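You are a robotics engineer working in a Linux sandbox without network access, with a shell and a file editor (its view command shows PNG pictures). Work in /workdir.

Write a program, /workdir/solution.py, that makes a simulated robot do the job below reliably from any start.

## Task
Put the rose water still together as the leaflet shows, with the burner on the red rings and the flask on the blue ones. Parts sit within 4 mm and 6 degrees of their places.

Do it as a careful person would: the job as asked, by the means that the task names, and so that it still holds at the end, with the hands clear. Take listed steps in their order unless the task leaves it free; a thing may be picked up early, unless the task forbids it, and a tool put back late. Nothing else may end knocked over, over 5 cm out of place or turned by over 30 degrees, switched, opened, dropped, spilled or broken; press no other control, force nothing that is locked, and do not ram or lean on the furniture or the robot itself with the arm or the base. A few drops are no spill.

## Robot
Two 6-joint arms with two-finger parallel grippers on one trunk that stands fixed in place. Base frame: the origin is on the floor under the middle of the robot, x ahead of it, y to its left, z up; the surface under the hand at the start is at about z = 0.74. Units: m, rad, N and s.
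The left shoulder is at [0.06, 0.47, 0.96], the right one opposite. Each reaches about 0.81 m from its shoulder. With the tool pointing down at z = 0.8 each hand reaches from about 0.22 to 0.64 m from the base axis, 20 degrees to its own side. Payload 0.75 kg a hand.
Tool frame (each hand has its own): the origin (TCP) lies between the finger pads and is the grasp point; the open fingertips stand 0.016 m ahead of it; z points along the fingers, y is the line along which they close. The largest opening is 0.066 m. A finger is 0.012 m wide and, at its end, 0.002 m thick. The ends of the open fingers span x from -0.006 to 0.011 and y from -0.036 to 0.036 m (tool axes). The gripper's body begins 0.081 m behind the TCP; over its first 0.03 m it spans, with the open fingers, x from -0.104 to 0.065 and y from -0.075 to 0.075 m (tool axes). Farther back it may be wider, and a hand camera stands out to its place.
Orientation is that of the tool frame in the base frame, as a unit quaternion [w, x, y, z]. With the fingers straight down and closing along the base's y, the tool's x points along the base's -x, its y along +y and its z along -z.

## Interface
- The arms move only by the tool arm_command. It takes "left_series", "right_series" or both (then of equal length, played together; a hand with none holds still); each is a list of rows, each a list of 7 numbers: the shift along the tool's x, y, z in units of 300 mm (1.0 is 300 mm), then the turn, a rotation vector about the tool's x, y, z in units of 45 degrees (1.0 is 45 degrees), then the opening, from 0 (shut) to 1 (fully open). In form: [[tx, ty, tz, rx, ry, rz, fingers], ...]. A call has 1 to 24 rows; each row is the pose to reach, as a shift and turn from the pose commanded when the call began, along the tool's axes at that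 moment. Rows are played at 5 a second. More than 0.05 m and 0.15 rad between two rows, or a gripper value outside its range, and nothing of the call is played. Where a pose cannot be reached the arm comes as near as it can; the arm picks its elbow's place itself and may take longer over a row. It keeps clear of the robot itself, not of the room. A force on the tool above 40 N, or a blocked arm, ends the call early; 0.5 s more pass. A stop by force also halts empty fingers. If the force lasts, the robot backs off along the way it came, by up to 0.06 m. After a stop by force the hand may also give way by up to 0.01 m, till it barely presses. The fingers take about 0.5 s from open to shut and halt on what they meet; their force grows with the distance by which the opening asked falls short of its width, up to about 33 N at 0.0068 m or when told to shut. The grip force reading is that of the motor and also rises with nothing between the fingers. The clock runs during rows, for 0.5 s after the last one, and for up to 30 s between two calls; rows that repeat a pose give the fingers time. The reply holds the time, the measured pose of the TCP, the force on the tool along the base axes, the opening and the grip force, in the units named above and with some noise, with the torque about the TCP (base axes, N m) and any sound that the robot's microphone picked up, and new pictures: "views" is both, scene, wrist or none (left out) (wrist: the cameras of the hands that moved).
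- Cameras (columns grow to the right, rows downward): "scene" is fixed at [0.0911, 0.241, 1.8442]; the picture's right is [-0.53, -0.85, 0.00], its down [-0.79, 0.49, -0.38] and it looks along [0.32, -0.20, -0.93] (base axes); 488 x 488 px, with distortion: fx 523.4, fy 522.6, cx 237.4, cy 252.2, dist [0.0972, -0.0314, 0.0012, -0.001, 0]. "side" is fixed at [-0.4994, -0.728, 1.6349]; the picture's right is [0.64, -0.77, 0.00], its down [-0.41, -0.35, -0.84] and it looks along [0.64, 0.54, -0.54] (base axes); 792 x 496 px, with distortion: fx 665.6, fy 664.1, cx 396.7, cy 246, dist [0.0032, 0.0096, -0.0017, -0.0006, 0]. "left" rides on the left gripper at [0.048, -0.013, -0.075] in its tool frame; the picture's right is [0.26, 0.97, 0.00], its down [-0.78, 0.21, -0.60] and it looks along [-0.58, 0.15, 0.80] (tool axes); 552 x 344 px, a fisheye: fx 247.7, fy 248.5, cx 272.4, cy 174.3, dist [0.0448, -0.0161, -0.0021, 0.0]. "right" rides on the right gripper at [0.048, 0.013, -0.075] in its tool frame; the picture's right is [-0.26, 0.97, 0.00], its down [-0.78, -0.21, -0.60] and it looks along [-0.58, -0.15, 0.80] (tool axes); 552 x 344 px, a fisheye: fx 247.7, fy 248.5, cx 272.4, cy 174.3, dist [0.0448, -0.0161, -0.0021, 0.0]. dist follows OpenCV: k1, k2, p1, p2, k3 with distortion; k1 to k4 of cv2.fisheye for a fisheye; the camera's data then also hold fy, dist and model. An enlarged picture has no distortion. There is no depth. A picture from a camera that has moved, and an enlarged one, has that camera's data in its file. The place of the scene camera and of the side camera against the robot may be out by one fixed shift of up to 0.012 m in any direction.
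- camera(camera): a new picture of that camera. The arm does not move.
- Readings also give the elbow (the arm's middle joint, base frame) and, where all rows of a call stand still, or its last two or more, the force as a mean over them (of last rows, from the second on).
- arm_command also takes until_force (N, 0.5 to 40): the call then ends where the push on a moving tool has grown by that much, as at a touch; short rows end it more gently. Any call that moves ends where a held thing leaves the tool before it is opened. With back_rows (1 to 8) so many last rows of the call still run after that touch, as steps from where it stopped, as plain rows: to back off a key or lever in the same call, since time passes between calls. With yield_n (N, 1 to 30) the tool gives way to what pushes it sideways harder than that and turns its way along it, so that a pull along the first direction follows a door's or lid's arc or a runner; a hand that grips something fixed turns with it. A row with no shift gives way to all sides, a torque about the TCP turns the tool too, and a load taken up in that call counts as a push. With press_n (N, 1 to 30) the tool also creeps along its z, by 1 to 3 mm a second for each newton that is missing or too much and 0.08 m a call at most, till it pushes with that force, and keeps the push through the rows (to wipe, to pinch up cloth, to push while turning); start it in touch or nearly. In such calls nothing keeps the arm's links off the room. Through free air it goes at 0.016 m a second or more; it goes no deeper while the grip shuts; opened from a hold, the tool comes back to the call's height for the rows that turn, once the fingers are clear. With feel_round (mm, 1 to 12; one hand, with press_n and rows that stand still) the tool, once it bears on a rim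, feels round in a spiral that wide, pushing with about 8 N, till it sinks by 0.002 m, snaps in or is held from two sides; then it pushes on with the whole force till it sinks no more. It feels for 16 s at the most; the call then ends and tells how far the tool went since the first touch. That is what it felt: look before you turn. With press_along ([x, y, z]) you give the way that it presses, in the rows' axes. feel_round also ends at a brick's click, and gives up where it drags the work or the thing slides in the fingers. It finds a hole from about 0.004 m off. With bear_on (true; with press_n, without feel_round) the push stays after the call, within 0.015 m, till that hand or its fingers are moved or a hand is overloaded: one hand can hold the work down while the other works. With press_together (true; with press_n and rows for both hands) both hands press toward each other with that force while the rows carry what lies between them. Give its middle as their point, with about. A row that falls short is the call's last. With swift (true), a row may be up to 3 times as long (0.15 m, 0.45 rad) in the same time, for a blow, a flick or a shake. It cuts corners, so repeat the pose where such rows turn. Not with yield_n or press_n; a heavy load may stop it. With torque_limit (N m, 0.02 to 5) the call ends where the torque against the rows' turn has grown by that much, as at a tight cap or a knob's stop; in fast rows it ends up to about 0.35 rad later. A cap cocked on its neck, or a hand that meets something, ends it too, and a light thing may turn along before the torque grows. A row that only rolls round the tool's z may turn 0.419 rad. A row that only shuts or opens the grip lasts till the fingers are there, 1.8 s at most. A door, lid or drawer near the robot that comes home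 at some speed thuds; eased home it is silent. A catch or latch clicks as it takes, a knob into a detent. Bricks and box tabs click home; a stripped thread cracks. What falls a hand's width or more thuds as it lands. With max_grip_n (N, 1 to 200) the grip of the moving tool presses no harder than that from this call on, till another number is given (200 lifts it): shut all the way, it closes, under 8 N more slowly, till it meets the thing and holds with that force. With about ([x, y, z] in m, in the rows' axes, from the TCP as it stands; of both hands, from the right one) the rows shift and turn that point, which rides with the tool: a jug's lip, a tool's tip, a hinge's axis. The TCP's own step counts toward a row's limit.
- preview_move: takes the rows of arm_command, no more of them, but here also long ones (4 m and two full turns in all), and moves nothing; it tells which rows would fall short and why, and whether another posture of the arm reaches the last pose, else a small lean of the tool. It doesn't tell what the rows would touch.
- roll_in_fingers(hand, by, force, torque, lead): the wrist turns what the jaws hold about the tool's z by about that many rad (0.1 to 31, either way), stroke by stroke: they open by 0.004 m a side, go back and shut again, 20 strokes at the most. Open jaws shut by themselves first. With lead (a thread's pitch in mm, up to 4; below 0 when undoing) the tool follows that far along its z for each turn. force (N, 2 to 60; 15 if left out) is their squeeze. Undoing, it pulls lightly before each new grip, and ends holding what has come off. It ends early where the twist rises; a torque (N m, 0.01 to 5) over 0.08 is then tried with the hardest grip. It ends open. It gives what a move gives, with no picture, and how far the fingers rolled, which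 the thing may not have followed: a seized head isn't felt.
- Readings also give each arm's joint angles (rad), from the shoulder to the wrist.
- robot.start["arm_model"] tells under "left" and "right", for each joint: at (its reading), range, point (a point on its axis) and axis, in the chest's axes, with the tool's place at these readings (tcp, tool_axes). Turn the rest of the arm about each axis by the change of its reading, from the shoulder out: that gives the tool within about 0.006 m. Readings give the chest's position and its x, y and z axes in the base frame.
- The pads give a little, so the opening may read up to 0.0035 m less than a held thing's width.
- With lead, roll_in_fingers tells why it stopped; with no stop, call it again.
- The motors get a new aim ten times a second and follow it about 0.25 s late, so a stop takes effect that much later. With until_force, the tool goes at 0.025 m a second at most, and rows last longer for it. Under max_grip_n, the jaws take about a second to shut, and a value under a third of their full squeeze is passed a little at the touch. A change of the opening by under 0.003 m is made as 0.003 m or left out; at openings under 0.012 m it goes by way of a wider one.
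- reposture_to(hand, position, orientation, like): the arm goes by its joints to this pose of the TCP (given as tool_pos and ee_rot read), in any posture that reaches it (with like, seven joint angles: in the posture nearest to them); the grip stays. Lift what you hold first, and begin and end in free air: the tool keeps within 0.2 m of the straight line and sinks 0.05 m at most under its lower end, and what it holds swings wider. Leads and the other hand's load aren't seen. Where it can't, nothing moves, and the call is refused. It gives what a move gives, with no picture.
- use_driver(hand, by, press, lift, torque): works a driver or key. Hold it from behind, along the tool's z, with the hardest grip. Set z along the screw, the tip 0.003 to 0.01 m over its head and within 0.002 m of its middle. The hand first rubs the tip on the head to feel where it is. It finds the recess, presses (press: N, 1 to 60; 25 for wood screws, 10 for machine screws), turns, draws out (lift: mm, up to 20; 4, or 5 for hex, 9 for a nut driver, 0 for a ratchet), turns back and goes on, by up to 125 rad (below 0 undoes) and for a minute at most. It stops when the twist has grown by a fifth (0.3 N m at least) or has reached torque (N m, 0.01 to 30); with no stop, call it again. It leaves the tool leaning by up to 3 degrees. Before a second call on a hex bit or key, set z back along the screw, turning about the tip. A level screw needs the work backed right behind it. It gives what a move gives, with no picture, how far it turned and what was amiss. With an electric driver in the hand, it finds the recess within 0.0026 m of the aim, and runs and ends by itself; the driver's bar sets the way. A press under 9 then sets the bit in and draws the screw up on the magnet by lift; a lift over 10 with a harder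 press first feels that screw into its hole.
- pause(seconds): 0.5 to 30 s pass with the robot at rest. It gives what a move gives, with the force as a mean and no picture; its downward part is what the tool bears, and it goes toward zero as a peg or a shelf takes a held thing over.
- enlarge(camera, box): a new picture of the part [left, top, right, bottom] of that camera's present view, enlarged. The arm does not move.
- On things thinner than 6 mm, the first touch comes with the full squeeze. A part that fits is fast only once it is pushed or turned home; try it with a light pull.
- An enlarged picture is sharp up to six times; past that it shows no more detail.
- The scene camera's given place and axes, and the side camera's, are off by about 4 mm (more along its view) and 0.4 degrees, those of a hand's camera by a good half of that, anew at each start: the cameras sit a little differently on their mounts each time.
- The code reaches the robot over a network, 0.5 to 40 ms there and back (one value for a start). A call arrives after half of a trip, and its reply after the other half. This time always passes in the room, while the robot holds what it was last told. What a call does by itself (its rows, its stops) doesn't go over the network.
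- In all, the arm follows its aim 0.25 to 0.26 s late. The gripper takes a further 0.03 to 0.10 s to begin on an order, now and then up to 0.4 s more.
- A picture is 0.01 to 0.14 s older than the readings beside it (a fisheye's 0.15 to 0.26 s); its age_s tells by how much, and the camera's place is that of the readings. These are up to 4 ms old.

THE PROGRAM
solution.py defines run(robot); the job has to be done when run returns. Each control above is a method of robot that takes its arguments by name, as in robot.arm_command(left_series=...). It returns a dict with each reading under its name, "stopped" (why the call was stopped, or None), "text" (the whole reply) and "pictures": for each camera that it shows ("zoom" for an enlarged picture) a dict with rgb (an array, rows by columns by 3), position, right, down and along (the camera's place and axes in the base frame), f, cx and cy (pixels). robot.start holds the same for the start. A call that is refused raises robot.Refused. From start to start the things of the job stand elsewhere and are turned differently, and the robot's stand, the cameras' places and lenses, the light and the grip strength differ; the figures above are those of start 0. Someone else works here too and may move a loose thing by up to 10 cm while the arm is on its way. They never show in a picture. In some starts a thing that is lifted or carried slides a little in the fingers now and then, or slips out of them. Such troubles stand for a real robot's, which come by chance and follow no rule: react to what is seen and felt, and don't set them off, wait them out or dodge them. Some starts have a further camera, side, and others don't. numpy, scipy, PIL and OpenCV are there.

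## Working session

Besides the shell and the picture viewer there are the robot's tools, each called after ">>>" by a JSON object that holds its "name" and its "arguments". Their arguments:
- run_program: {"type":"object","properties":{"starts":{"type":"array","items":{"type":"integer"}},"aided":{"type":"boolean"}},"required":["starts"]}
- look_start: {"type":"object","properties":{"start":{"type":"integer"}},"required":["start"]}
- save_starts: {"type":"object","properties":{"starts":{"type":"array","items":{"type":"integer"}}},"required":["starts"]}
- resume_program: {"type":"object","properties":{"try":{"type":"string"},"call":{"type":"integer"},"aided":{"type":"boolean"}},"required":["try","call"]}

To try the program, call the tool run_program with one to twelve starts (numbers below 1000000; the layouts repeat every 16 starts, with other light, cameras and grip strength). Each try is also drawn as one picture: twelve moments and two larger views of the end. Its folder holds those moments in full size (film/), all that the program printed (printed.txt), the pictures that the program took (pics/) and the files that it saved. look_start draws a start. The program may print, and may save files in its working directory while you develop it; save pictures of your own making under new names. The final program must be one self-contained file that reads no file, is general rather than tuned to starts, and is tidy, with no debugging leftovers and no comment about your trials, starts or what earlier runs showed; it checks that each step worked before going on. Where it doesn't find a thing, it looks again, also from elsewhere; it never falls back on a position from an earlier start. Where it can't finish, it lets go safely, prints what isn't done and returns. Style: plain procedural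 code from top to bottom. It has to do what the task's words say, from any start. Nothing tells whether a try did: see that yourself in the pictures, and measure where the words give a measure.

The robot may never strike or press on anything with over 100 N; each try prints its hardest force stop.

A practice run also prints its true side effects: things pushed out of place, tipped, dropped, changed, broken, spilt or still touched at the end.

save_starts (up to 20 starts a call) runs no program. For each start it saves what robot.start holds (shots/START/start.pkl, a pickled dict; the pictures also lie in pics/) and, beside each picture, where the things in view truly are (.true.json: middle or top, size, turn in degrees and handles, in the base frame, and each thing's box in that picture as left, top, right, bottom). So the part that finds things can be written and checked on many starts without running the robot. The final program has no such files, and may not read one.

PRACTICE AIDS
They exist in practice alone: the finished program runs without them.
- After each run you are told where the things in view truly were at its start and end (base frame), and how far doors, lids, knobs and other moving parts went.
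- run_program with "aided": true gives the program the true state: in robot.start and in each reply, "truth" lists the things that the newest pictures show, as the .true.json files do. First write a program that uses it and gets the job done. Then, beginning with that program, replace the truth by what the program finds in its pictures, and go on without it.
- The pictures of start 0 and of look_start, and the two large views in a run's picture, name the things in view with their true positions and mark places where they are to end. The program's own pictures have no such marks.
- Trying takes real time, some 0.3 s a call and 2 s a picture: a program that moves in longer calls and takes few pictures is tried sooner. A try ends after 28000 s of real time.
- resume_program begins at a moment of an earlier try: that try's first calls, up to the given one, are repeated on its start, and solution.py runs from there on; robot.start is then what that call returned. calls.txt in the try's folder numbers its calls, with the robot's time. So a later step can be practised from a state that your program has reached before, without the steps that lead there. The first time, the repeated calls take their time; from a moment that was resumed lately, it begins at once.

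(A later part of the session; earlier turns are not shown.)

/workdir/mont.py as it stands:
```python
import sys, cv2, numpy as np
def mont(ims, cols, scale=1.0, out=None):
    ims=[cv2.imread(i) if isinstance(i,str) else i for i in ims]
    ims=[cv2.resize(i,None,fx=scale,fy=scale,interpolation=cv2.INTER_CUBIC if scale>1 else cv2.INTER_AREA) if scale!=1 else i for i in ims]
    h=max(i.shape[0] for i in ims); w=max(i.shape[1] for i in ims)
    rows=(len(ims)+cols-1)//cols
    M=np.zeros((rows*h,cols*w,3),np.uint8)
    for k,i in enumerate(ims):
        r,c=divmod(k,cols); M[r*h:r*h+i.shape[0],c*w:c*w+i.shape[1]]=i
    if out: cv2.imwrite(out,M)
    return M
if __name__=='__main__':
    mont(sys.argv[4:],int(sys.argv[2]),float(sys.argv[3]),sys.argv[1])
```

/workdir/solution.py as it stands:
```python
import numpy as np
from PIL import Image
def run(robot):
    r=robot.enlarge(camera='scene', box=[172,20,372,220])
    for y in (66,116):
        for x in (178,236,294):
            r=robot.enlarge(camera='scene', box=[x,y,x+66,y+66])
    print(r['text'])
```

View /workdir/v/a.png

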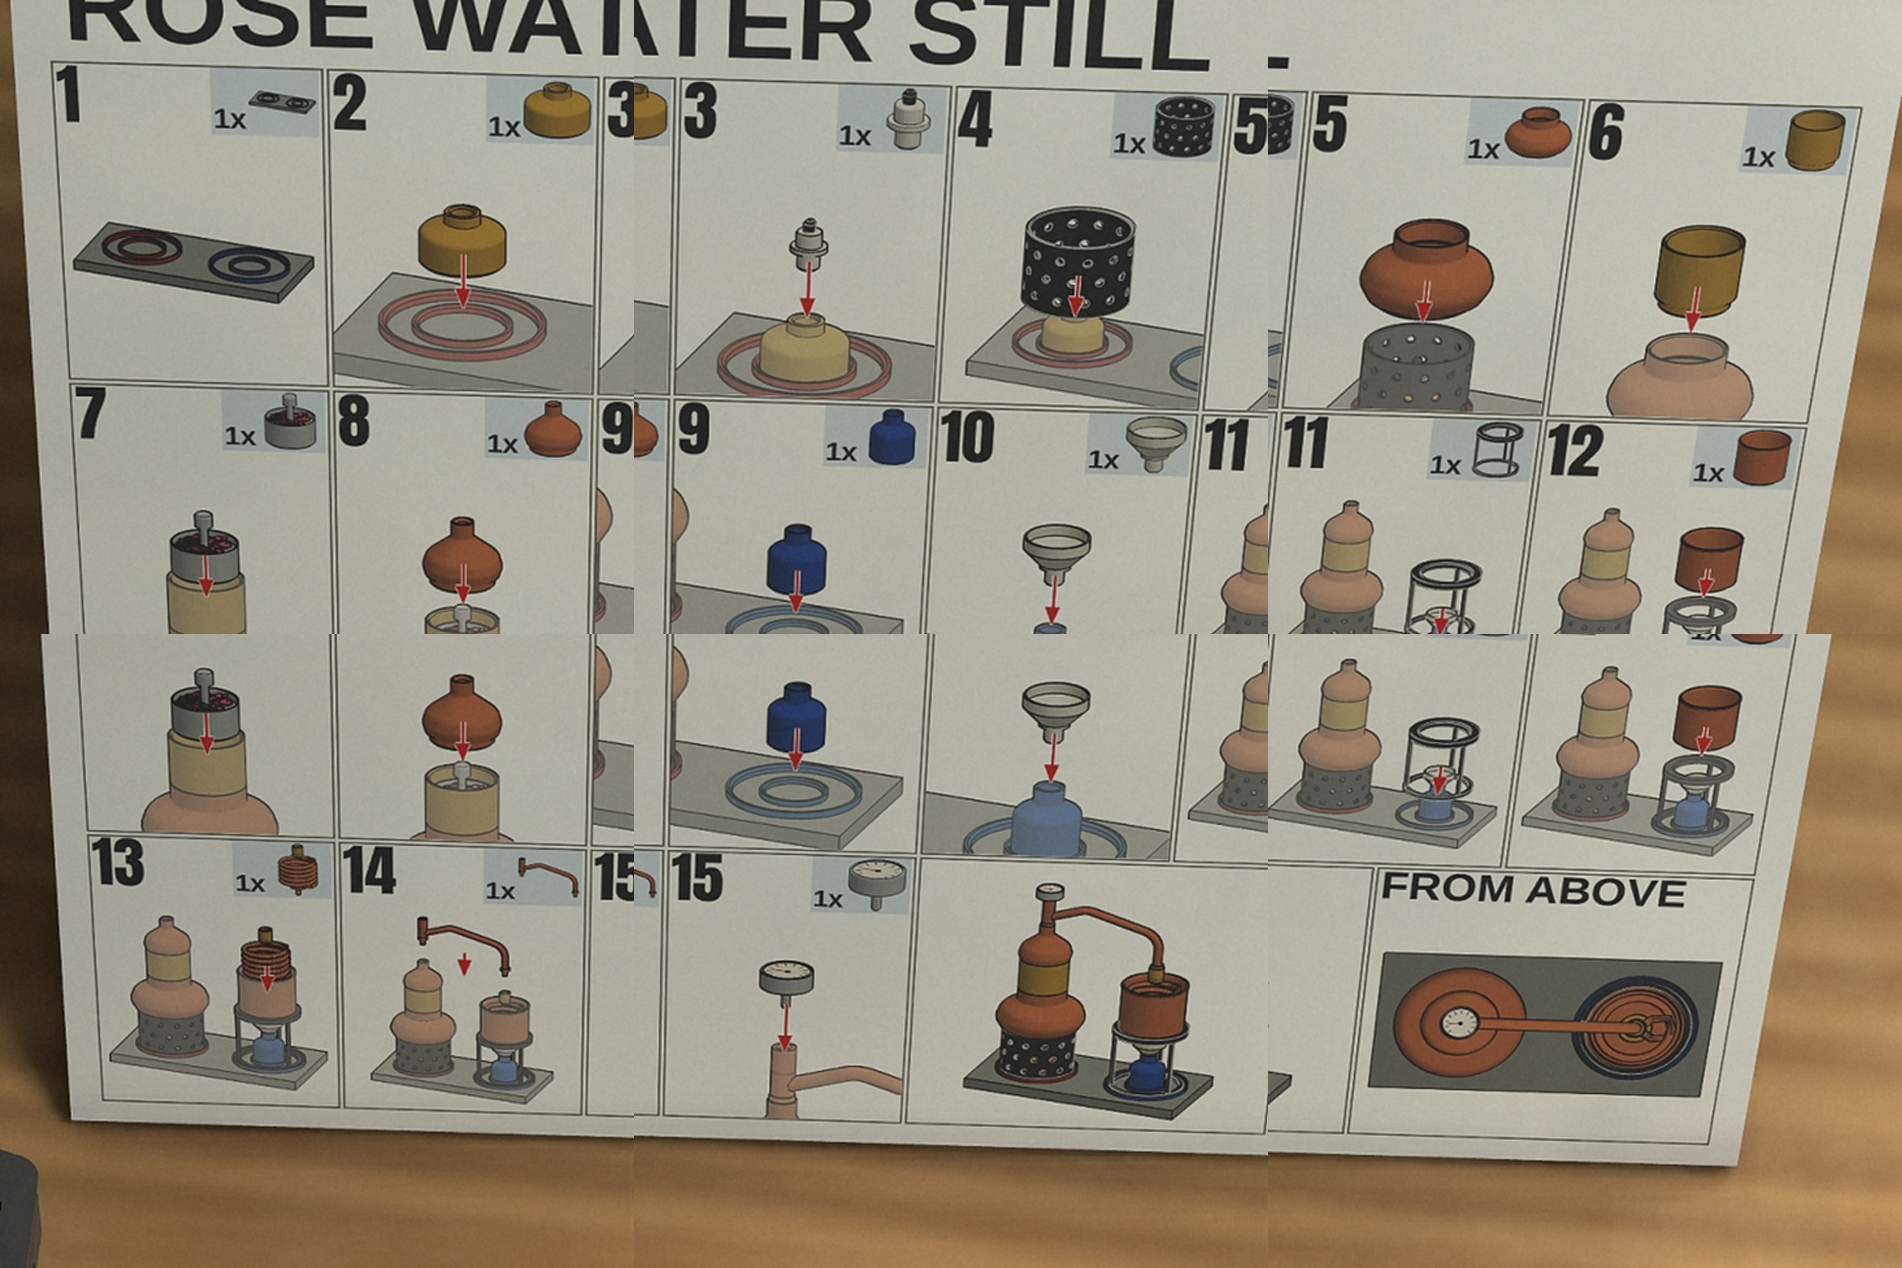

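View /workdir/runs/003_start1/film.png

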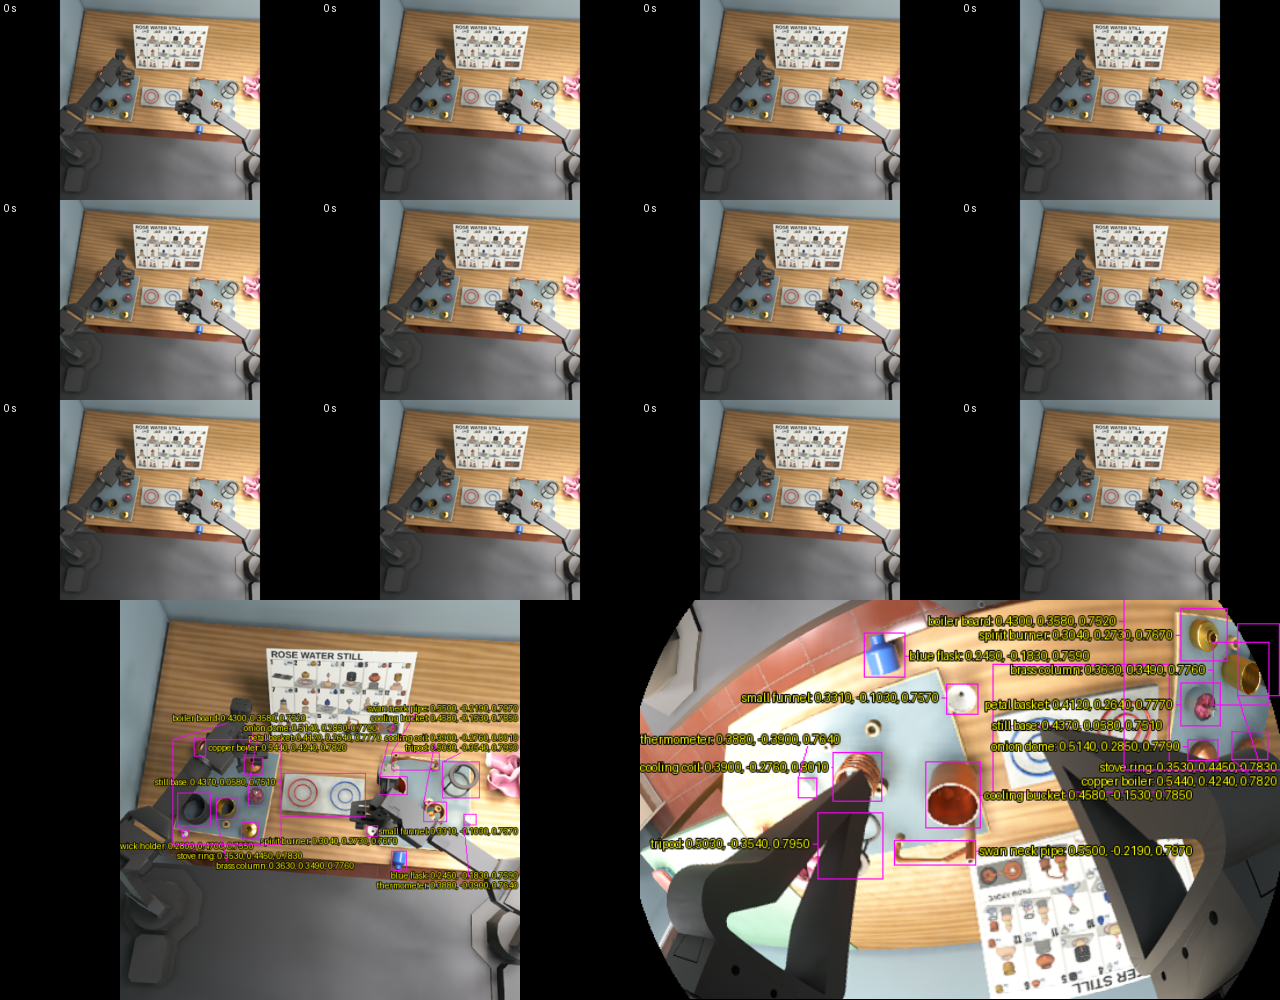

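```bash
cd /workdir; python3 - <<'EOF'
import json,glob,pickle,numpy as np
np.set_printoptions(precision=3,suppress=True,linewidth=200)
for s in range(16):
    S=pickle.load(open(f'shots/{s}/start.pkl','rb'))
    p=S['pictures']
    sc=p['scene']
    print(s,S['chest position'],sc['position'],sc['along'],sc['rgb'].shape[:2],sc['f'],'| side',p['side']['position'],p['side']['rgb'].shape[:2],'| L',p['left']['rgb'].shape[:2],p['left']['f'],p['left'].get('model'))
from scipy.spatial.transform import Rotation as Ro
for s in range(0,16,3):
    S=pickle.load(open(f'shots/{s}/start.pkl','rb'))
    for h in ('left','right'):
        q=S[h+'_ee_rot']; R=Ro.from_quat(q,scalar_first=True).as_matrix(); p=S['pictures'][h]
        print(s,h,S[h+'_tool_pos'],R.T@(p['position']-S[h+'_tool_pos']),R.T@p['along'],R.T@p['right'],S['arm_model'][h]['point'][1])
A={}
for s in range(16):
    T={}
    for f in glob.glob(f'/workdir/shots/{s}/pics/*.true.json'):
        for t in json.load(open(f))['things']: T[t['name']]=t
    for n,t in T.items(): A.setdefault(n,[]).append(t['centre']+[t['yaw']]+t['size'])
for n,a in A.items():
    a=np.array(a); print('%-16s'%n,len(a),a.min(0),a.max(0))
EOF
python3 mont.py v/a.png 3 1 shots/{7,8,9,10,11,12,13,14,15}/pics/000_scene.png
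```

```text
0 [-0.0001, -0.0002, 0.96] [0.091 0.241 1.844] [ 0.32  -0.199 -0.926] (488, 488) 523.4 | side [-0.499 -0.728  1.635] (496, 792) | L (344, 552) 247.7 fisheye
1 [-0.0001, -0.0, 0.96] [0.012 0.041 2.148] [ 0.262  0.019 -0.965] (488, 488) 567.0 | side [ 0.236 -0.735  1.405] (496, 792) | L (344, 552) 247.7 fisheye
2 [-0.0, -0.0, 0.96] [0.803 0.246 2.158] [-0.309 -0.15  -0.939] (488, 488) 553.8 | side [-0.117 -0.119  2.158] (496, 792) | L (344, 552) 247.7 fisheye
3 [0.0, 0.0, 0.96] [ 0.516 -0.071  1.907] [-0.073  0.078 -0.994] (488, 488) 453.9 | side [ 0.161 -0.765  1.494] (496, 792) | L (344, 552) 247.7 fisheye
4 [-0.0001, -0.0001, 0.96] [ 0.548 -0.101  1.812] [-0.153  0.118 -0.981] (488, 488) 472.4 | side [ 0.153 -0.708  1.417] (496, 792) | L (344, 552) 247.7 fisheye
5 [0.0002, -0.0001, 0.96] [ 0.166 -0.257  1.872] [ 0.135  0.262 -0.956] (488, 488) 418.7 | side [ 0.285 -0.851  1.435] (496, 792) | L (344, 552) 247.7 fisheye
6 [0.0002, -0.0001, 0.96] [ 0.631 -0.071  1.836] [-0.257  0.143 -0.956] (488, 488) 441.5 | side [-0.098 -0.603  1.957] (496, 792) | L (344, 552) 247.7 fisheye
7 [-0.0, -0.0001, 0.9599] [-0.106 -0.103  2.166] [ 0.333  0.127 -0.934] (488, 488) 555.9 | side [ 0.661 -0.457  1.664] (496, 792) | L (344, 552) 247.7 fisheye
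8 [-0.0, 0.0001, 0.96] [0.461 0.272 1.843] [-0.14  -0.127 -0.982] (488, 488) 372.7 | side [-0.246 -0.566  1.873] (496, 792) | L (344, 552) 247.7 fisheye
9 [0.0, 0.0, 0.96] [-0.065 -0.338  2.132] [ 0.248  0.255 -0.935] (488, 488) 573.9 | side [ 0.973 -0.461  1.51 ] (496, 792) | L (344, 552) 247.7 fisheye
10 [0.0002, -0.0, 0.96] [0.274 0.01  1.879] [ 0.162  0.035 -0.986] (488, 488) 405.2 | side [ 0.263 -0.771  1.442] (496, 792) | L (344, 552) 247.7 fisheye
11 [-0.0001, 0.0, 0.96] [ 0.588 -0.039  1.834] [-0.225  0.131 -0.966] (488, 488) 438.1 | side [ 0.159 -0.694  1.461] (496, 792) | L (344, 552) 247.7 fisheye
12 [0.0001, 0.0, 0.96] [0.755 0.236 2.181] [-0.251 -0.127 -0.96 ] (488, 488) 551.9 | side [ 0.157 -0.696  1.96 ] (496, 792) | L (344, 552) 247.7 fisheye
13 [-0.0001, -0.0001, 0.96] [0.533 0.064 1.855] [-0.116 -0.059 -0.992] (488, 488) 438.8 | side [ 0.247 -0.7    1.496] (496, 792) | L (344, 552) 247.7 fisheye
14 [-0.0002, -0.0001, 0.9601] [ 0.469 -0.127  1.865] [-0.11   0.161 -0.981] (488, 488) 356.8 | side [-0.53  -0.941  2.006] (496, 792) | L (344, 552) 247.7 fisheye
15 [0.0002, 0.0002, 0.96] [0.724 0.05  2.214] [-0.242  0.001 -0.97 ] (488, 488) 559.7 | side [-0.445 -0.885  2.105] (496, 792) | L (344, 552) 247.7 fisheye
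0 left [0.3231, 0.1463, 1.0431] [ 0.047 -0.011 -0.075] [-0.576  0.155  0.802] [ 0.257  0.966 -0.002] [0.06, 0.47, 0.0]
0 right [0.3428, -0.0889, 1.0153] [ 0.047  0.012 -0.075] [-0.575 -0.151  0.804] [-0.254  0.967 -0.   ] [0.06, -0.47, 0.0]
3 left [0.3905, 0.2482, 1.0609] [ 0.047 -0.011 -0.075] [-0.577  0.153  0.802] [ 0.255  0.967 -0.001] [0.06, 0.47, 0.0]
3 right [0.2834, -0.0638, 1.083] [ 0.047  0.012 -0.075] [-0.577 -0.151  0.803] [-0.256  0.967 -0.002] [0.06, -0.47, 0.0]
6 left [0.3478, 0.2334, 1.0864] [ 0.047 -0.011 -0.075] [-0.577  0.152  0.803] [0.256 0.967 0.   ] [0.06, 0.47, 0.0]
6 right [0.348, -0.0627, 0.9772] [ 0.047  0.012 -0.075] [-0.577 -0.155  0.802] [-0.256  0.967  0.002] [0.06, -0.47, 0.0]
9 left [0.365, 0.2044, 1.0473] [ 0.047 -0.011 -0.075] [-0.577  0.152  0.803] [0.256 0.967 0.001] [0.06, 0.47, 0.0]
9 right [0.3465, -0.0745, 1.0107] [ 0.047  0.012 -0.075] [-0.578 -0.154  0.802] [-0.257  0.966  0.001] [0.06, -0.47, 0.0]
12 left [0.3259, 0.1395, 1.062] [ 0.047 -0.011 -0.075] [-0.577  0.153  0.802] [0.257 0.966 0.001] [0.06, 0.47, 0.0]
12 right [0.3333, -0.1201, 1.0492] [ 0.047  0.012 -0.075] [-0.579 -0.152  0.801] [-0.254  0.967  0.   ] [0.06, -0.47, 0.0]
15 left [0.3834, 0.3115, 1.0316] [ 0.047 -0.011 -0.075] [-0.577  0.152  0.803] [0.257 0.967 0.002] [0.06, 0.47, 0.0]
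15 right [0.2829, -0.0653, 1.0673] [ 0.047  0.012 -0.074] [-0.579 -0.153  0.801] [-0.256  0.967  0.   ] [0.06, -0.47, 0.0]
still base       16 [   0.39    -0.023    0.751 -173.       0.256    0.124    0.022] [  0.539   0.098   0.751 176.      0.256   0.124   0.022]
spirit burner    16 [   0.27     0.233    0.763 -117.       0.048    0.048    0.034] [  0.515   0.47    0.767 145.      0.048   0.048   0.034]
wick holder      16 [   0.28     0.247    0.75  -165.       0.02     0.02     0.031] [  0.66    0.487   0.765 121.      0.02    0.02    0.031]
stove ring       16 [   0.294    0.376    0.779 -171.       0.082    0.082    0.066] [  0.435   0.536   0.783 124.      0.082   0.082   0.066]
copper boiler    16 [   0.513    0.39     0.778 -163.       0.098    0.098    0.064] [  0.649   0.493   0.782 155.      0.098   0.098   0.064]
brass column     16 [   0.363    0.326    0.776 -130.       0.055    0.055    0.053] [  0.574   0.471   0.776 159.      0.055   0.055   0.053]
petal basket     16 [   0.367    0.233    0.777 -179.       0.049    0.049    0.054] [  0.519   0.364   0.777 164.      0.049   0.049   0.054]
onion dome       16 [   0.464    0.232    0.779 -173.       0.058    0.058    0.058] [ 0.624  0.35   0.779 98.     0.058  0.058  0.058]
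blue flask       16 [   0.243   -0.183    0.759 -127.       0.04     0.04     0.05 ] [  0.443  -0.074   0.775 176.      0.04    0.04    0.05 ]
small funnel     16 [   0.288   -0.242    0.757 -177.       0.037    0.037    0.034] [  0.438   0.014   0.769 167.      0.037   0.037   0.034]
tripod           16 [   0.328   -0.4      0.792 -169.       0.084    0.085    0.09 ] [  0.662  -0.252   0.795 164.      0.084   0.085   0.09 ]
cooling bucket   16 [   0.307   -0.23     0.775 -171.       0.073    0.073    0.07 ] [  0.56   -0.023   0.785 170.      0.073   0.073   0.07 ]
cooling coil     16 [   0.283   -0.479    0.771 -178.       0.062    0.062    0.102] [  0.572  -0.248   0.803 176.      0.062   0.062   0.102]
swan neck pipe   16 [  0.519  -0.241   0.797 -94.      0.149   0.015   0.089] [  0.65   -0.169   0.797 -87.      0.149   0.015   0.089]
thermometer      16 [   0.282   -0.39     0.754 -160.       0.03     0.03     0.028] [  0.706  -0.208   0.764 175.      0.03    0.03    0.028]
cooler board     6 [  0.418  -0.262   0.771 -93.      0.28    0.3     0.062] [  0.538  -0.262   0.771 -90.      0.28    0.3     0.062]
boiler board     10 [  0.42    0.331   0.752 -95.      0.28    0.3     0.024] [  0.538   0.388   0.752 -85.      0.28    0.3     0.024]
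```

View /workdir/v/a.png

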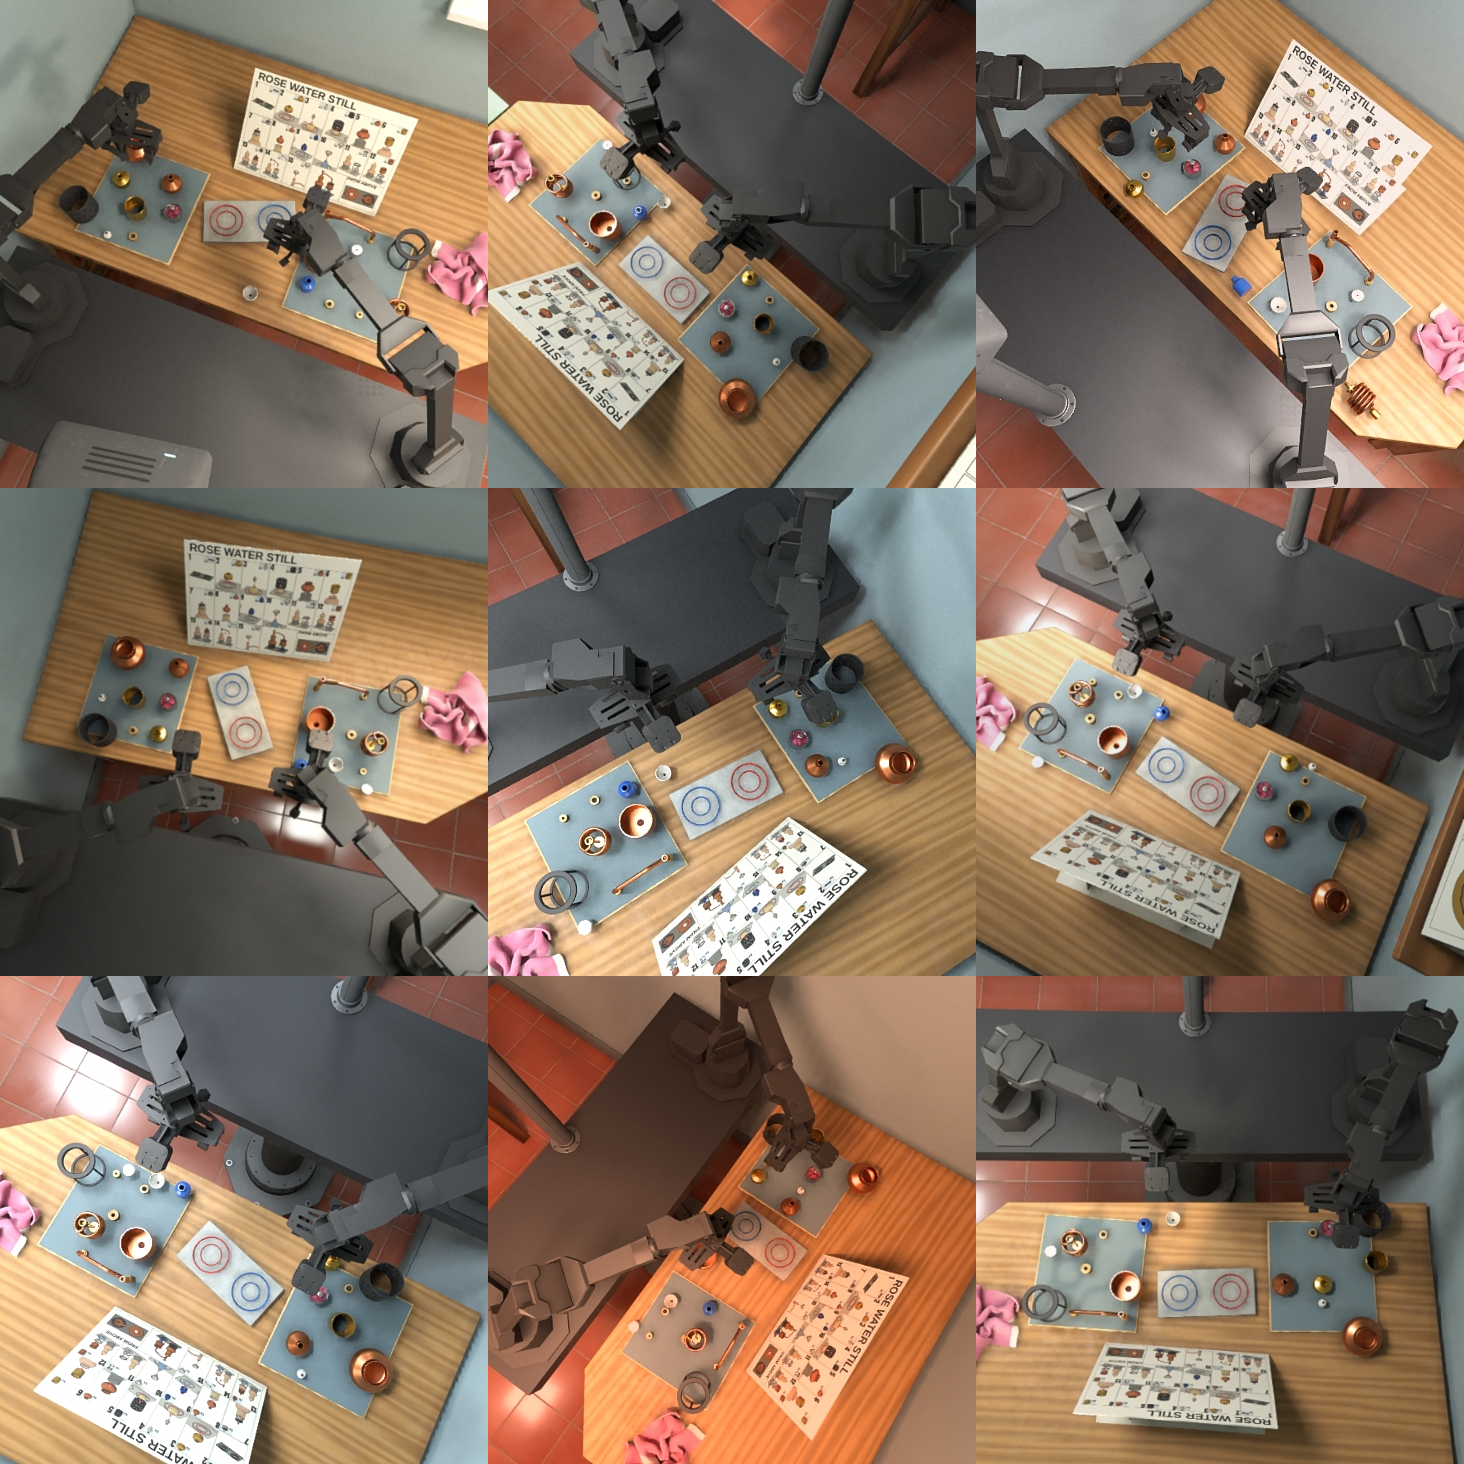

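>>> {"name": "save_starts", "arguments": {"starts": [16,17,18,19,35,51,1003,2005,30007,400009,500010,999999]}}

```text
shots/16: start.pkl, pics/000_scene.true.json, pics/000_right.true.json, pics/000_left.true.json, pics/000_side.true.json
shots/17: start.pkl, pics/000_scene.true.json, pics/000_right.true.json, pics/000_left.true.json, pics/000_side.true.json
shots/18: start.pkl, pics/000_scene.true.json, pics/000_right.true.json, pics/000_left.true.json, pics/000_side.true.json
shots/19: start.pkl, pics/000_scene.true.json, pics/000_right.true.json, pics/000_left.true.json, pics/000_side.true.json
shots/35: start.pkl, pics/000_scene.true.json, pics/000_right.true.json, pics/000_left.true.json, pics/000_side.true.json
shots/51: start.pkl, pics/000_scene.true.json, pics/000_right.true.json, pics/000_left.true.json, pics/000_side.true.json
shots/1003: start.pkl, pics/000_scene.true.json, pics/000_right.true.json, pics/000_left.true.json, pics/000_side.true.json
shots/2005: start.pkl, pics/000_scene.true.json, pics/000_right.true.json, pics/000_left.true.json, pics/000_side.true.json
shots/30007: start.pkl, pics/000_scene.true.json, pics/000_right.true.json, pics/000_left.true.json, pics/000_side.true.json
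shots/400009: start.pkl, pics/000_scene.true.json, pics/000_right.true.json, pics/000_left.true.json, pics/000_side.true.json
shots/500010: start.pkl, pics/000_scene.true.json, pics/000_right.true.json, pics/000_left.true.json, pics/000_side.true.json
shots/999999: start.pkl, pics/000_scene.true.json, pics/000_right.true.json, pics/000_left.true.json, pics/000_side.true.json
```

```bash
cd /workdir; python3 - <<'EOF'
import json,glob,pickle,numpy as np
np.set_printoptions(precision=3,suppress=True,linewidth=200)
def tr(s):
    T={}
    for f in glob.glob(f'/workdir/shots/{s}/pics/*.true.json'):
        for t in json.load(open(f))['things']: T[t['name']]=t
    return T
for s in [16, 17, 18, 19, 35, 51, 1003, 2005, 30007, 400009, 500010, 999999]:
    S=pickle.load(open(f'shots/{s}/start.pkl','rb'))
    p=S['pictures']
    sc=p['scene']
    a,b=tr(s),tr(s%16)
    print(s,s%16,list(p),sc['position'],sc['rgb'].shape[:2],sc['f'],'| L',p['left']['rgb'].shape[:2],p['left']['f'],p['left'].get('model'), 'maxdiff',[round(float(np.abs(np.array(a[n]['centre'])-b[n]['centre']).max()),3) for n in a if n in b])
EOF
python3 mont.py v/a.png 4 0.8 shots/{16,19,35,51,1003,2005,30007,400009}/pics/000_scene.png
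```

```text
16 0 ['scene', 'right', 'left', 'side'] [0.479 0.052 2.251] (488, 488) 627.7 | L (344, 552) 247.7 fisheye maxdiff [0.0, 0.0, 0.0, 0.0, 0.0, 0.0, 0.0, 0.0, 0.0, 0.0, 0.0, 0.0, 0.0, 0.0, 0.0, 0.0]
17 1 ['scene', 'right', 'left', 'side'] [0.059 0.034 2.161] (488, 488) 560.2 | L (344, 552) 247.7 fisheye maxdiff [0.0, 0.0, 0.0, 0.0, 0.0, 0.0, 0.0, 0.0, 0.0, 0.0, 0.0, 0.0, 0.0, 0.0, 0.0, 0.0]
18 2 ['scene', 'right', 'left', 'side'] [ 0.693 -0.142  2.19 ] (488, 488) 657.7 | L (344, 552) 247.7 fisheye maxdiff [0.0, 0.0, 0.0, 0.0, 0.0, 0.0, 0.0, 0.0, 0.0, 0.0, 0.0, 0.0, 0.0, 0.0, 0.0]
19 3 ['scene', 'right', 'left', 'side'] [ 0.197 -0.296  1.845] (488, 488) 424.1 | L (344, 552) 247.7 fisheye maxdiff [0.0, 0.0, 0.0, 0.0, 0.0, 0.0, 0.0, 0.0, 0.0, 0.0, 0.0, 0.0, 0.0, 0.0, 0.0, 0.0]
35 3 ['scene', 'right', 'left', 'side'] [0.181 0.306 1.844] (488, 488) 464.7 | L (344, 552) 247.7 fisheye maxdiff [0.0, 0.0, 0.0, 0.0, 0.0, 0.0, 0.0, 0.0, 0.0, 0.0, 0.0, 0.0, 0.0, 0.0, 0.0]
51 3 ['scene', 'right', 'left', 'side'] [0.41  0.111 2.263] (488, 488) 496.0 | L (344, 552) 247.7 fisheye maxdiff [0.0, 0.0, 0.0, 0.0, 0.0, 0.0, 0.0, 0.0, 0.0, 0.0, 0.0, 0.0, 0.0, 0.0, 0.0]
1003 11 ['scene', 'right', 'left', 'side'] [ 0.694 -0.295  2.126] (488, 488) 535.6 | L (344, 552) 247.7 fisheye maxdiff [0.0, 0.0, 0.0, 0.0, 0.0, 0.0, 0.0, 0.0, 0.0, 0.0, 0.0, 0.0, 0.0, 0.0, 0.0, 0.0]
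2005 5 ['scene', 'right', 'left', 'side'] [ 0.135 -0.117  1.894] (488, 488) 413.9 | L (344, 552) 247.7 fisheye maxdiff [0.0, 0.001, 0.001, 0.0, 0.0, 0.0, 0.0, 0.0, 0.0, 0.0, 0.0, 0.001, 0.0, 0.0, 0.001]
30007 7 ['scene', 'right', 'left', 'side'] [ 0.121 -0.133  1.855] (488, 488) 431.9 | L (344, 552) 247.7 fisheye maxdiff [0.0, 0.0, 0.0, 0.0, 0.0, 0.0, 0.0, 0.0, 0.0, 0.0, 0.0, 0.0, 0.0, 0.0, 0.0, 0.0]
400009 9 ['scene', 'right', 'left', 'side'] [-0.036 -0.335  2.142] (488, 488) 584.5 | L (344, 552) 247.7 fisheye maxdiff [0.0, 0.0, 0.0, 0.0, 0.0, 0.0, 0.0, 0.0, 0.0, 0.0, 0.0, 0.0, 0.0, 0.0, 0.0]
500010 10 ['scene', 'right', 'left', 'side'] [-0.001  0.289  2.14 ] (488, 488) 618.5 | L (344, 552) 247.7 fisheye maxdiff [0.0, 0.0, 0.0, 0.0, 0.0, 0.0, 0.0, 0.0, 0.0, 0.0, 0.0, 0.0, 0.0, 0.0, 0.0, 0.0]
999999 15 ['scene', 'right', 'left', 'side'] [0.481 0.15  2.248] (488, 488) 565.0 | L (344, 552) 247.7 fisheye maxdiff [0.0, 0.0, 0.0, 0.0, 0.0, 0.0, 0.0, 0.0, 0.0, 0.0, 0.0, 0.0, 0.0, 0.0, 0.0, 0.0]
```

View /workdir/v/a.png

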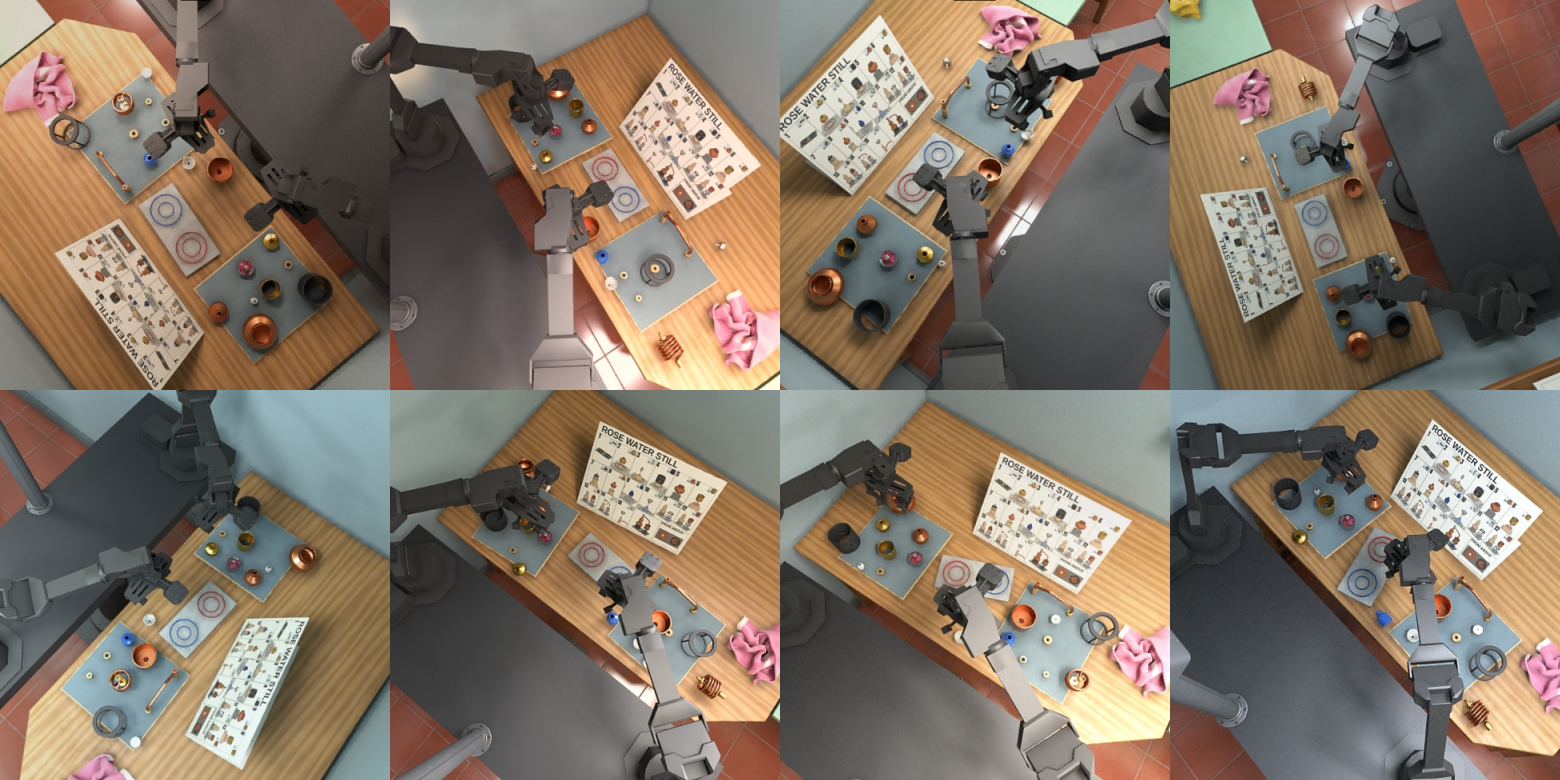

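```bash
cd /workdir; mkdir -p dev; cat > dev/kin0.py <<'EOF'
import numpy as np, time, pickle, os
from scipy.spatial.transform import Rotation as Rot
np.set_printoptions(precision=4,suppress=True,linewidth=200)
SH={'left':np.array([.06,.47,.96]),'right':np.array([.06,-.47,.96])}
SG={'left':-1,'right':1}
def Rz(a): c,s=np.cos(a),np.sin(a); return np.array([[c,-s,0],[s,c,0],[0,0,1.]])
def Ry(a): c,s=np.cos(a),np.sin(a); return np.array([[c,0,s],[0,1.,0],[-s,0,c]])
def Rx(a): c,s=np.cos(a),np.sin(a); return np.array([[1.,0,0],[0,c,-s],[0,s,c]])
L1=np.hypot(.3,.05955); A1=np.arctan2(.05955,.3); L2=.3; L3=.1997
def fk(h,q):
    s=SG[h]
    B=Rz(s*q[0]); e=SH[h]+B@Ry(q[1]+A1)@[0,0,L1]
    F=B@Ry(q[1]+q[3]); w=e+F[:,2]*L2
    R=F@Rz(s*q[4])@Ry(q[5])@Rz(s*q[6])
    return w+R[:,2]*L3,R
def ik(h,p,R,flip=False):
    s=SG[h]; w=p-R[:,2]*L3-SH[h]; d=np.linalg.norm(w)
    if d>L1+L2-1e-4: return None
    a=np.arctan2(w[1],w[0]); e=np.arctan2(np.hypot(w[0],w[1]),w[2])
    q1=e-np.arccos((L1*L1+d*d-L2*L2)/(2*L1*d))-A1
    q3=np.pi-np.arccos((L1*L1+L2*L2-d*d)/(2*L1*L2))+A1
    M=(Rz(a)@Ry(q1+q3)).T@R
    k=-1 if flip else 1
    q5=k*np.arccos(np.clip(M[2,2],-1,1)); q4=np.arctan2(k*M[1,2],k*M[0,2]); q6=np.arctan2(k*M[2,1],-k*M[2,0])
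    return np.array([s*a,q1,0,q3,s*q4,q5,s*q6])
def ori(az,tilt,roll=0):
    return Rz(az)@Ry(np.pi-tilt)@Rz(roll)
def q2R(q): return Rot.from_quat(q,scalar_first=True).as_matrix()
def R2q(R): return Rot.from_matrix(R).as_quat(scalar_first=True)
def rv(R): return Rot.from_matrix(R).as_rotvec()
def ex(v): return Rot.from_rotvec(v).as_matrix()
def azim(h,p): return np.arctan2(p[1]-SH[h][1],p[0]-SH[h][0])
CMD={}; LOG=[]
def note(r,tag=None):
    d={k:v for k,v in r.items() if k!='pictures'}; d['cmd']={h:(c[0].copy(),c[1].copy(),c[2]) for h,c in CMD.items()}; d['tag']=tag
    d['pictures']=r.get('pictures',{})
    LOG.append(d); return r
def init(robot):
    for h in SH: CMD[h]=[np.array(robot.start[h+'_tool_pos']),q2R(robot.start[h+'_ee_rot']),1.]
    note(robot.start,'start')
def repo(robot,h,p,R):
    p=np.array(p,float); q=ik(h,p,R)
    r=robot.reposture_to(hand=h,position=p.tolist(),orientation=R2q(R).tolist(),like=q.tolist())
    CMD[h][:2]=p,R
    return note(r,'repo')
def move(robot,h,p=None,R=None,g=None,step=.04,hold=1,**kw):
    p0,R0,g0=CMD[h]
    p=p0 if p is None else np.array(p,float); R=R0 if R is None else R; g=g0 if g is None else g
    d=R0.T@(p-p0); w=rv(R0.T@R)
    n=max(1,int(np.ceil(max(np.linalg.norm(d)/step,np.linalg.norm(w)/.14))))
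    if n+hold>24:
        move(robot,h,(p+p0)/2,R0@ex(w/2),g,step,0); return move(robot,h,p,R,g,step,hold,**kw)
    rows=[[*(d*min(1,(i+1)/n)/.3),*(w*min(1,(i+1)/n)/(np.pi/4)),g] for i in range(n+hold)]
    r=robot.arm_command(**{h+'_series':[[float(x) for x in row] for row in rows]},**kw)
    CMD[h]=[p,R,g]
    return note(r,'move')
def show(r,h,tag=''):
    p=np.array(r[h+'_tool_pos']); R=q2R(r[h+'_ee_rot']); pf,Rf=fk(h,r[h+'_joint angles'])
    qc=ik(h,*CMD[h][:2])
    print(tag,'t',r['time'],'err',np.round((p-CMD[h][0])*1e3,1),'rot',np.round(np.degrees(rv(R@CMD[h][1].T)),2),'dq',None if qc is None else np.round((r[h+'_joint angles']-qc)[[0,1,3,4,5,6]]*1e3).astype(int),'F',r[h+'_force'],'w',r[h+'_gripper_width'],r['stopped'] or '')
def dump(): pickle.dump(LOG,open('log.pkl','wb'))
EOF
cat > dev/e1.py <<'EOF'
def run(robot):
    init(robot); print(os.getcwd(), os.cpu_count())
    h='left'
    t=time.time()
    r=move(robot,h); show(r,h,'still'); print(r['text'])
    p=np.array([.42,.1,.95]); R=ori(azim(h,p),.5)
    r=repo(robot,h,p,R); show(r,h,'repo'); print(r['text'])
    for i in range(3): r=move(robot,h); show(r,h,'still')
    r=robot.pause(seconds=3); show(r,h,'pause')
    for ax in range(3):
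        for d in [1,2,3,4,6,8,12,16,14,12,10,8,6,4,2,0]:
            e=np.zeros(3); e[ax]=d*1e-3
            r=move(robot,h,p+e); show(r,h,'ax%d %2d %s'%(ax,d,np.round((r[h+'_tool_pos']-p)*1e3,1)))
    print('real',time.time()-t); t=time.time()
    r=robot.preview_move(left_series=[[0,0,1,0,0,0,1]]); print(r)
    r=robot.camera(camera='left'); print(r['text'],list(r)); print('real',time.time()-t); t=time.time()
    r=robot.enlarge(camera='left',box=[200,100,400,300]); print(r['text'],{k:(v if k!='rgb' else v.shape) for k,v in r['pictures']['zoom'].items()});print('real',time.time()-t); t=time.time()
    r=robot.enlarge(camera='left',box=[20,20,140,100]); print(r['text'],{k:(v if k!='rgb' else v.shape) for k,v in r['pictures']['zoom'].items()});print('real',time.time()-t); t=time.time()
    r=robot.enlarge(camera='left',box=[0,0,552,344]); print(r['text'],{k:(v if k!='rgb' else v.shape) for k,v in r['pictures']['zoom'].items()});print('real',time.time()-t); t=time.time()
    r=robot.enlarge(camera='scene',box=[100,100,300,150]); print(r['text'],{k:(v if k!='rgb' else v.shape) for k,v in r['pictures']['zoom'].items()});print('real',time.time()-t); t=time.time()
    dump()
EOF
cat dev/kin0.py dev/e1.py > solution.py
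```

```text
(no output)
```

>>> {"name": "run_program", "arguments": {"starts": [11]}}

```text
start 11: the program ran to its end; ended at 54 s after 60 calls; force stops 0; side effects: none; picture: runs/005_start11/film.png
truly, at the start (base frame, m): still base middle [0.454, 0.044, 0.751], turned -93.0 degrees; spirit burner middle [0.333, 0.268, 0.767], turned -89.0 degrees; wick holder middle [0.53, 0.332, 0.765], turned -64.0 degrees; stove ring middle [0.343, 0.459, 0.783], turned -58.0 degrees; copper boiler middle [0.601, 0.438, 0.778], turned 10.0 degrees; brass column middle [0.411, 0.357, 0.776], turned -89.0 degrees; petal basket middle [0.428, 0.268, 0.777], turned -89.0 degrees; onion dome middle [0.509, 0.271, 0.779], turned 1.0 degrees; blue flask middle [0.326, -0.16, 0.775], turned 85.0 degrees; small funnel middle [0.335, -0.066, 0.757], turned -6.0 degrees; tripod middle [0.46, -0.378, 0.795], turned 164.0 degrees; cooling bucket middle [0.411, -0.17, 0.785], turned -88.0 degrees; cooling coil middle [0.403, -0.27, 0.803], turned -88.0 degrees; swan neck pipe middle [0.519, -0.216, 0.797], turned -88.0 degrees; thermometer middle [0.552, -0.373, 0.764], turned -80.0 degrees; boiler board middle [0.436, 0.363, 0.752], turned -89.0 degrees
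truly, at the end (base frame, m): still base middle [0.454, 0.044, 0.751], turned -93.0 degrees; spirit burner middle [0.333, 0.268, 0.767], turned -89.0 degrees; wick holder middle [0.53, 0.332, 0.765], turned -64.0 degrees; stove ring middle [0.343, 0.459, 0.783], turned -58.0 degrees; copper boiler middle [0.601, 0.438, 0.778], turned 10.0 degrees; brass column middle [0.411, 0.357, 0.776], turned -89.0 degrees; petal basket middle [0.428, 0.268, 0.777], turned -89.0 degrees; onion dome middle [0.509, 0.271, 0.779], turned 1.0 degrees; blue flask middle [0.326, -0.16, 0.775], turned 85.0 degrees; small funnel middle [0.335, -0.066, 0.757], turned -6.0 degrees; tripod middle [0.46, -0.378, 0.795], turned 164.0 degrees; cooling bucket middle [0.411, -0.17, 0.785], turned -88.0 degrees; cooling coil middle [0.403, -0.27, 0.803], turned -88.0 degrees; swan neck pipe middle [0.519, -0.216, 0.797], turned -88.0 degrees; thermometer middle [0.552, -0.373, 0.764], turned -80.0 degrees; boiler board middle [0.436, 0.363, 0.752], turned -89.0 degrees
rr [ -0.5   2.4 -10.8] rot [1.36 1.36 0.08] dq [-3 21 -4  2 19 -3] F [-0.2, 0.9, 0.2] w 0.0661 
ax2  8 [ 0.5  1.4 -0.2] t 50.4 err [ 0.5  1.4 -8.2] rot [1.07 0.97 0.05] dq [-3 19 -8  2 16 -3] F [2.4, -2.9, 2.5] w 0.0661 
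ax2  6 [ 0.3  1.1 -1.3] t 51.4 err [ 0.3  1.1 -7.3] rot [0.89 0.89 0.1 ] dq [-3 17 -6  2 13 -3] F [4.1, -3.2, 3.6] w 0.0661 
ax2  4 [ 0.5  1.  -1.8] t 52.3 err [ 0.5  1.  -5.8] rot [0.85 0.79 0.11] dq [-3 15 -8  2 14 -3] F [3.8, -2.5, 3.5] w 0.0661 
ax2  2 [ 1.   0.9 -2.4] t 53.2 err [ 1.   0.9 -4.4] rot [0.66 0.63 0.1 ] dq [-3 13 -9  2 15 -3] F [2.7, -1.3, 3.8] w 0.0661 
ax2  0 [ 0.7  1.  -3.1] t 54.2 err [ 0.7  1.  -3.1] rot [0.66 0.63 0.1 ] dq [-3 10 -8  2 16 -3] F [1.6, -1.0, 4.2] w 0.0661 
real 34.23386073112488
{'stopped': None, 'text': 'left hand would fall short: row 1 (row 1: joint 2 at its end (1 is at the shoulder); short by 0.003 m and 0.0 rad; another posture of the arm reaches the last pose)', 'left hand would fall short': 'row 1 (row 1: joint 2 at its end (1 is at the shoulder); short by 0.003 m and 0.0 rad; another posture of the arm reaches the last pose)', 'pictures': {}}
taken ['stopped', 'text', 'taken', 'pictures']
real 0.8615963459014893
2.38 times; it has an f, cx and cy of its own {'position': array([0.3594, 0.1479, 0.9911]), 'right': array([ 0.5325,  0.8379, -0.1206]), 'down': array([ 0.4327, -0.1469,  0.8895]), 'along': array([ 0.7275, -0.5258, -0.4408]), 'f': 588.8, 'cx': 191.3, 'cy': 197.4, 'age_s': 0.24, 'rgb': (552, 552, 3)}
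real 0.4694173336029053
1.23 times; it has an f, cx and cy of its own {'position': array([0.3594, 0.1479, 0.9911]), 'right': array([ 0.5325,  0.8379, -0.1206]), 'down': array([ 0.4327, -0.1469,  0.8895]), 'along': array([ 0.7275, -0.5258, -0.4408]), 'f': 305.3, 'cx': 654.5, 'cy': 654.5, 'age_s': 0.246, 'rgb': (552, 552, 3)}
real 0.47800755500793457
0.52 times; it has an f, cx and cy of its own {'position': array([0.3594, 0.1479, 0.9911]), 'right': array([ 0.5325,  0.8379, -0.1206]), 'down': array([ 0.4327, -0.1469,  0.8895]), 'along': array([ 0.7275, -0.5258, -0.4408]), 'f': 128.7, 'cx': 275.8, 'cy': 275.8, 'age_s': 0.23, 'rgb': (552, 552, 3)}
real 0.47986793518066406
2.47 times; it has an f, cx and cy of its own {'position': array([ 0.588 , -0.0391,  1.8341]), 'right': array([0.5029, 0.8644, 0.    ]), 'down': array([ 0.8347, -0.4856, -0.2598]), 'along': array([-0.2246,  0.1306, -0.9657]), 'f': 1081.4, 'cx': 334.2, 'cy': 554.8, 'age_s': 0.057, 'rgb': (488, 488, 3)}
real 0.3544349670410156
```

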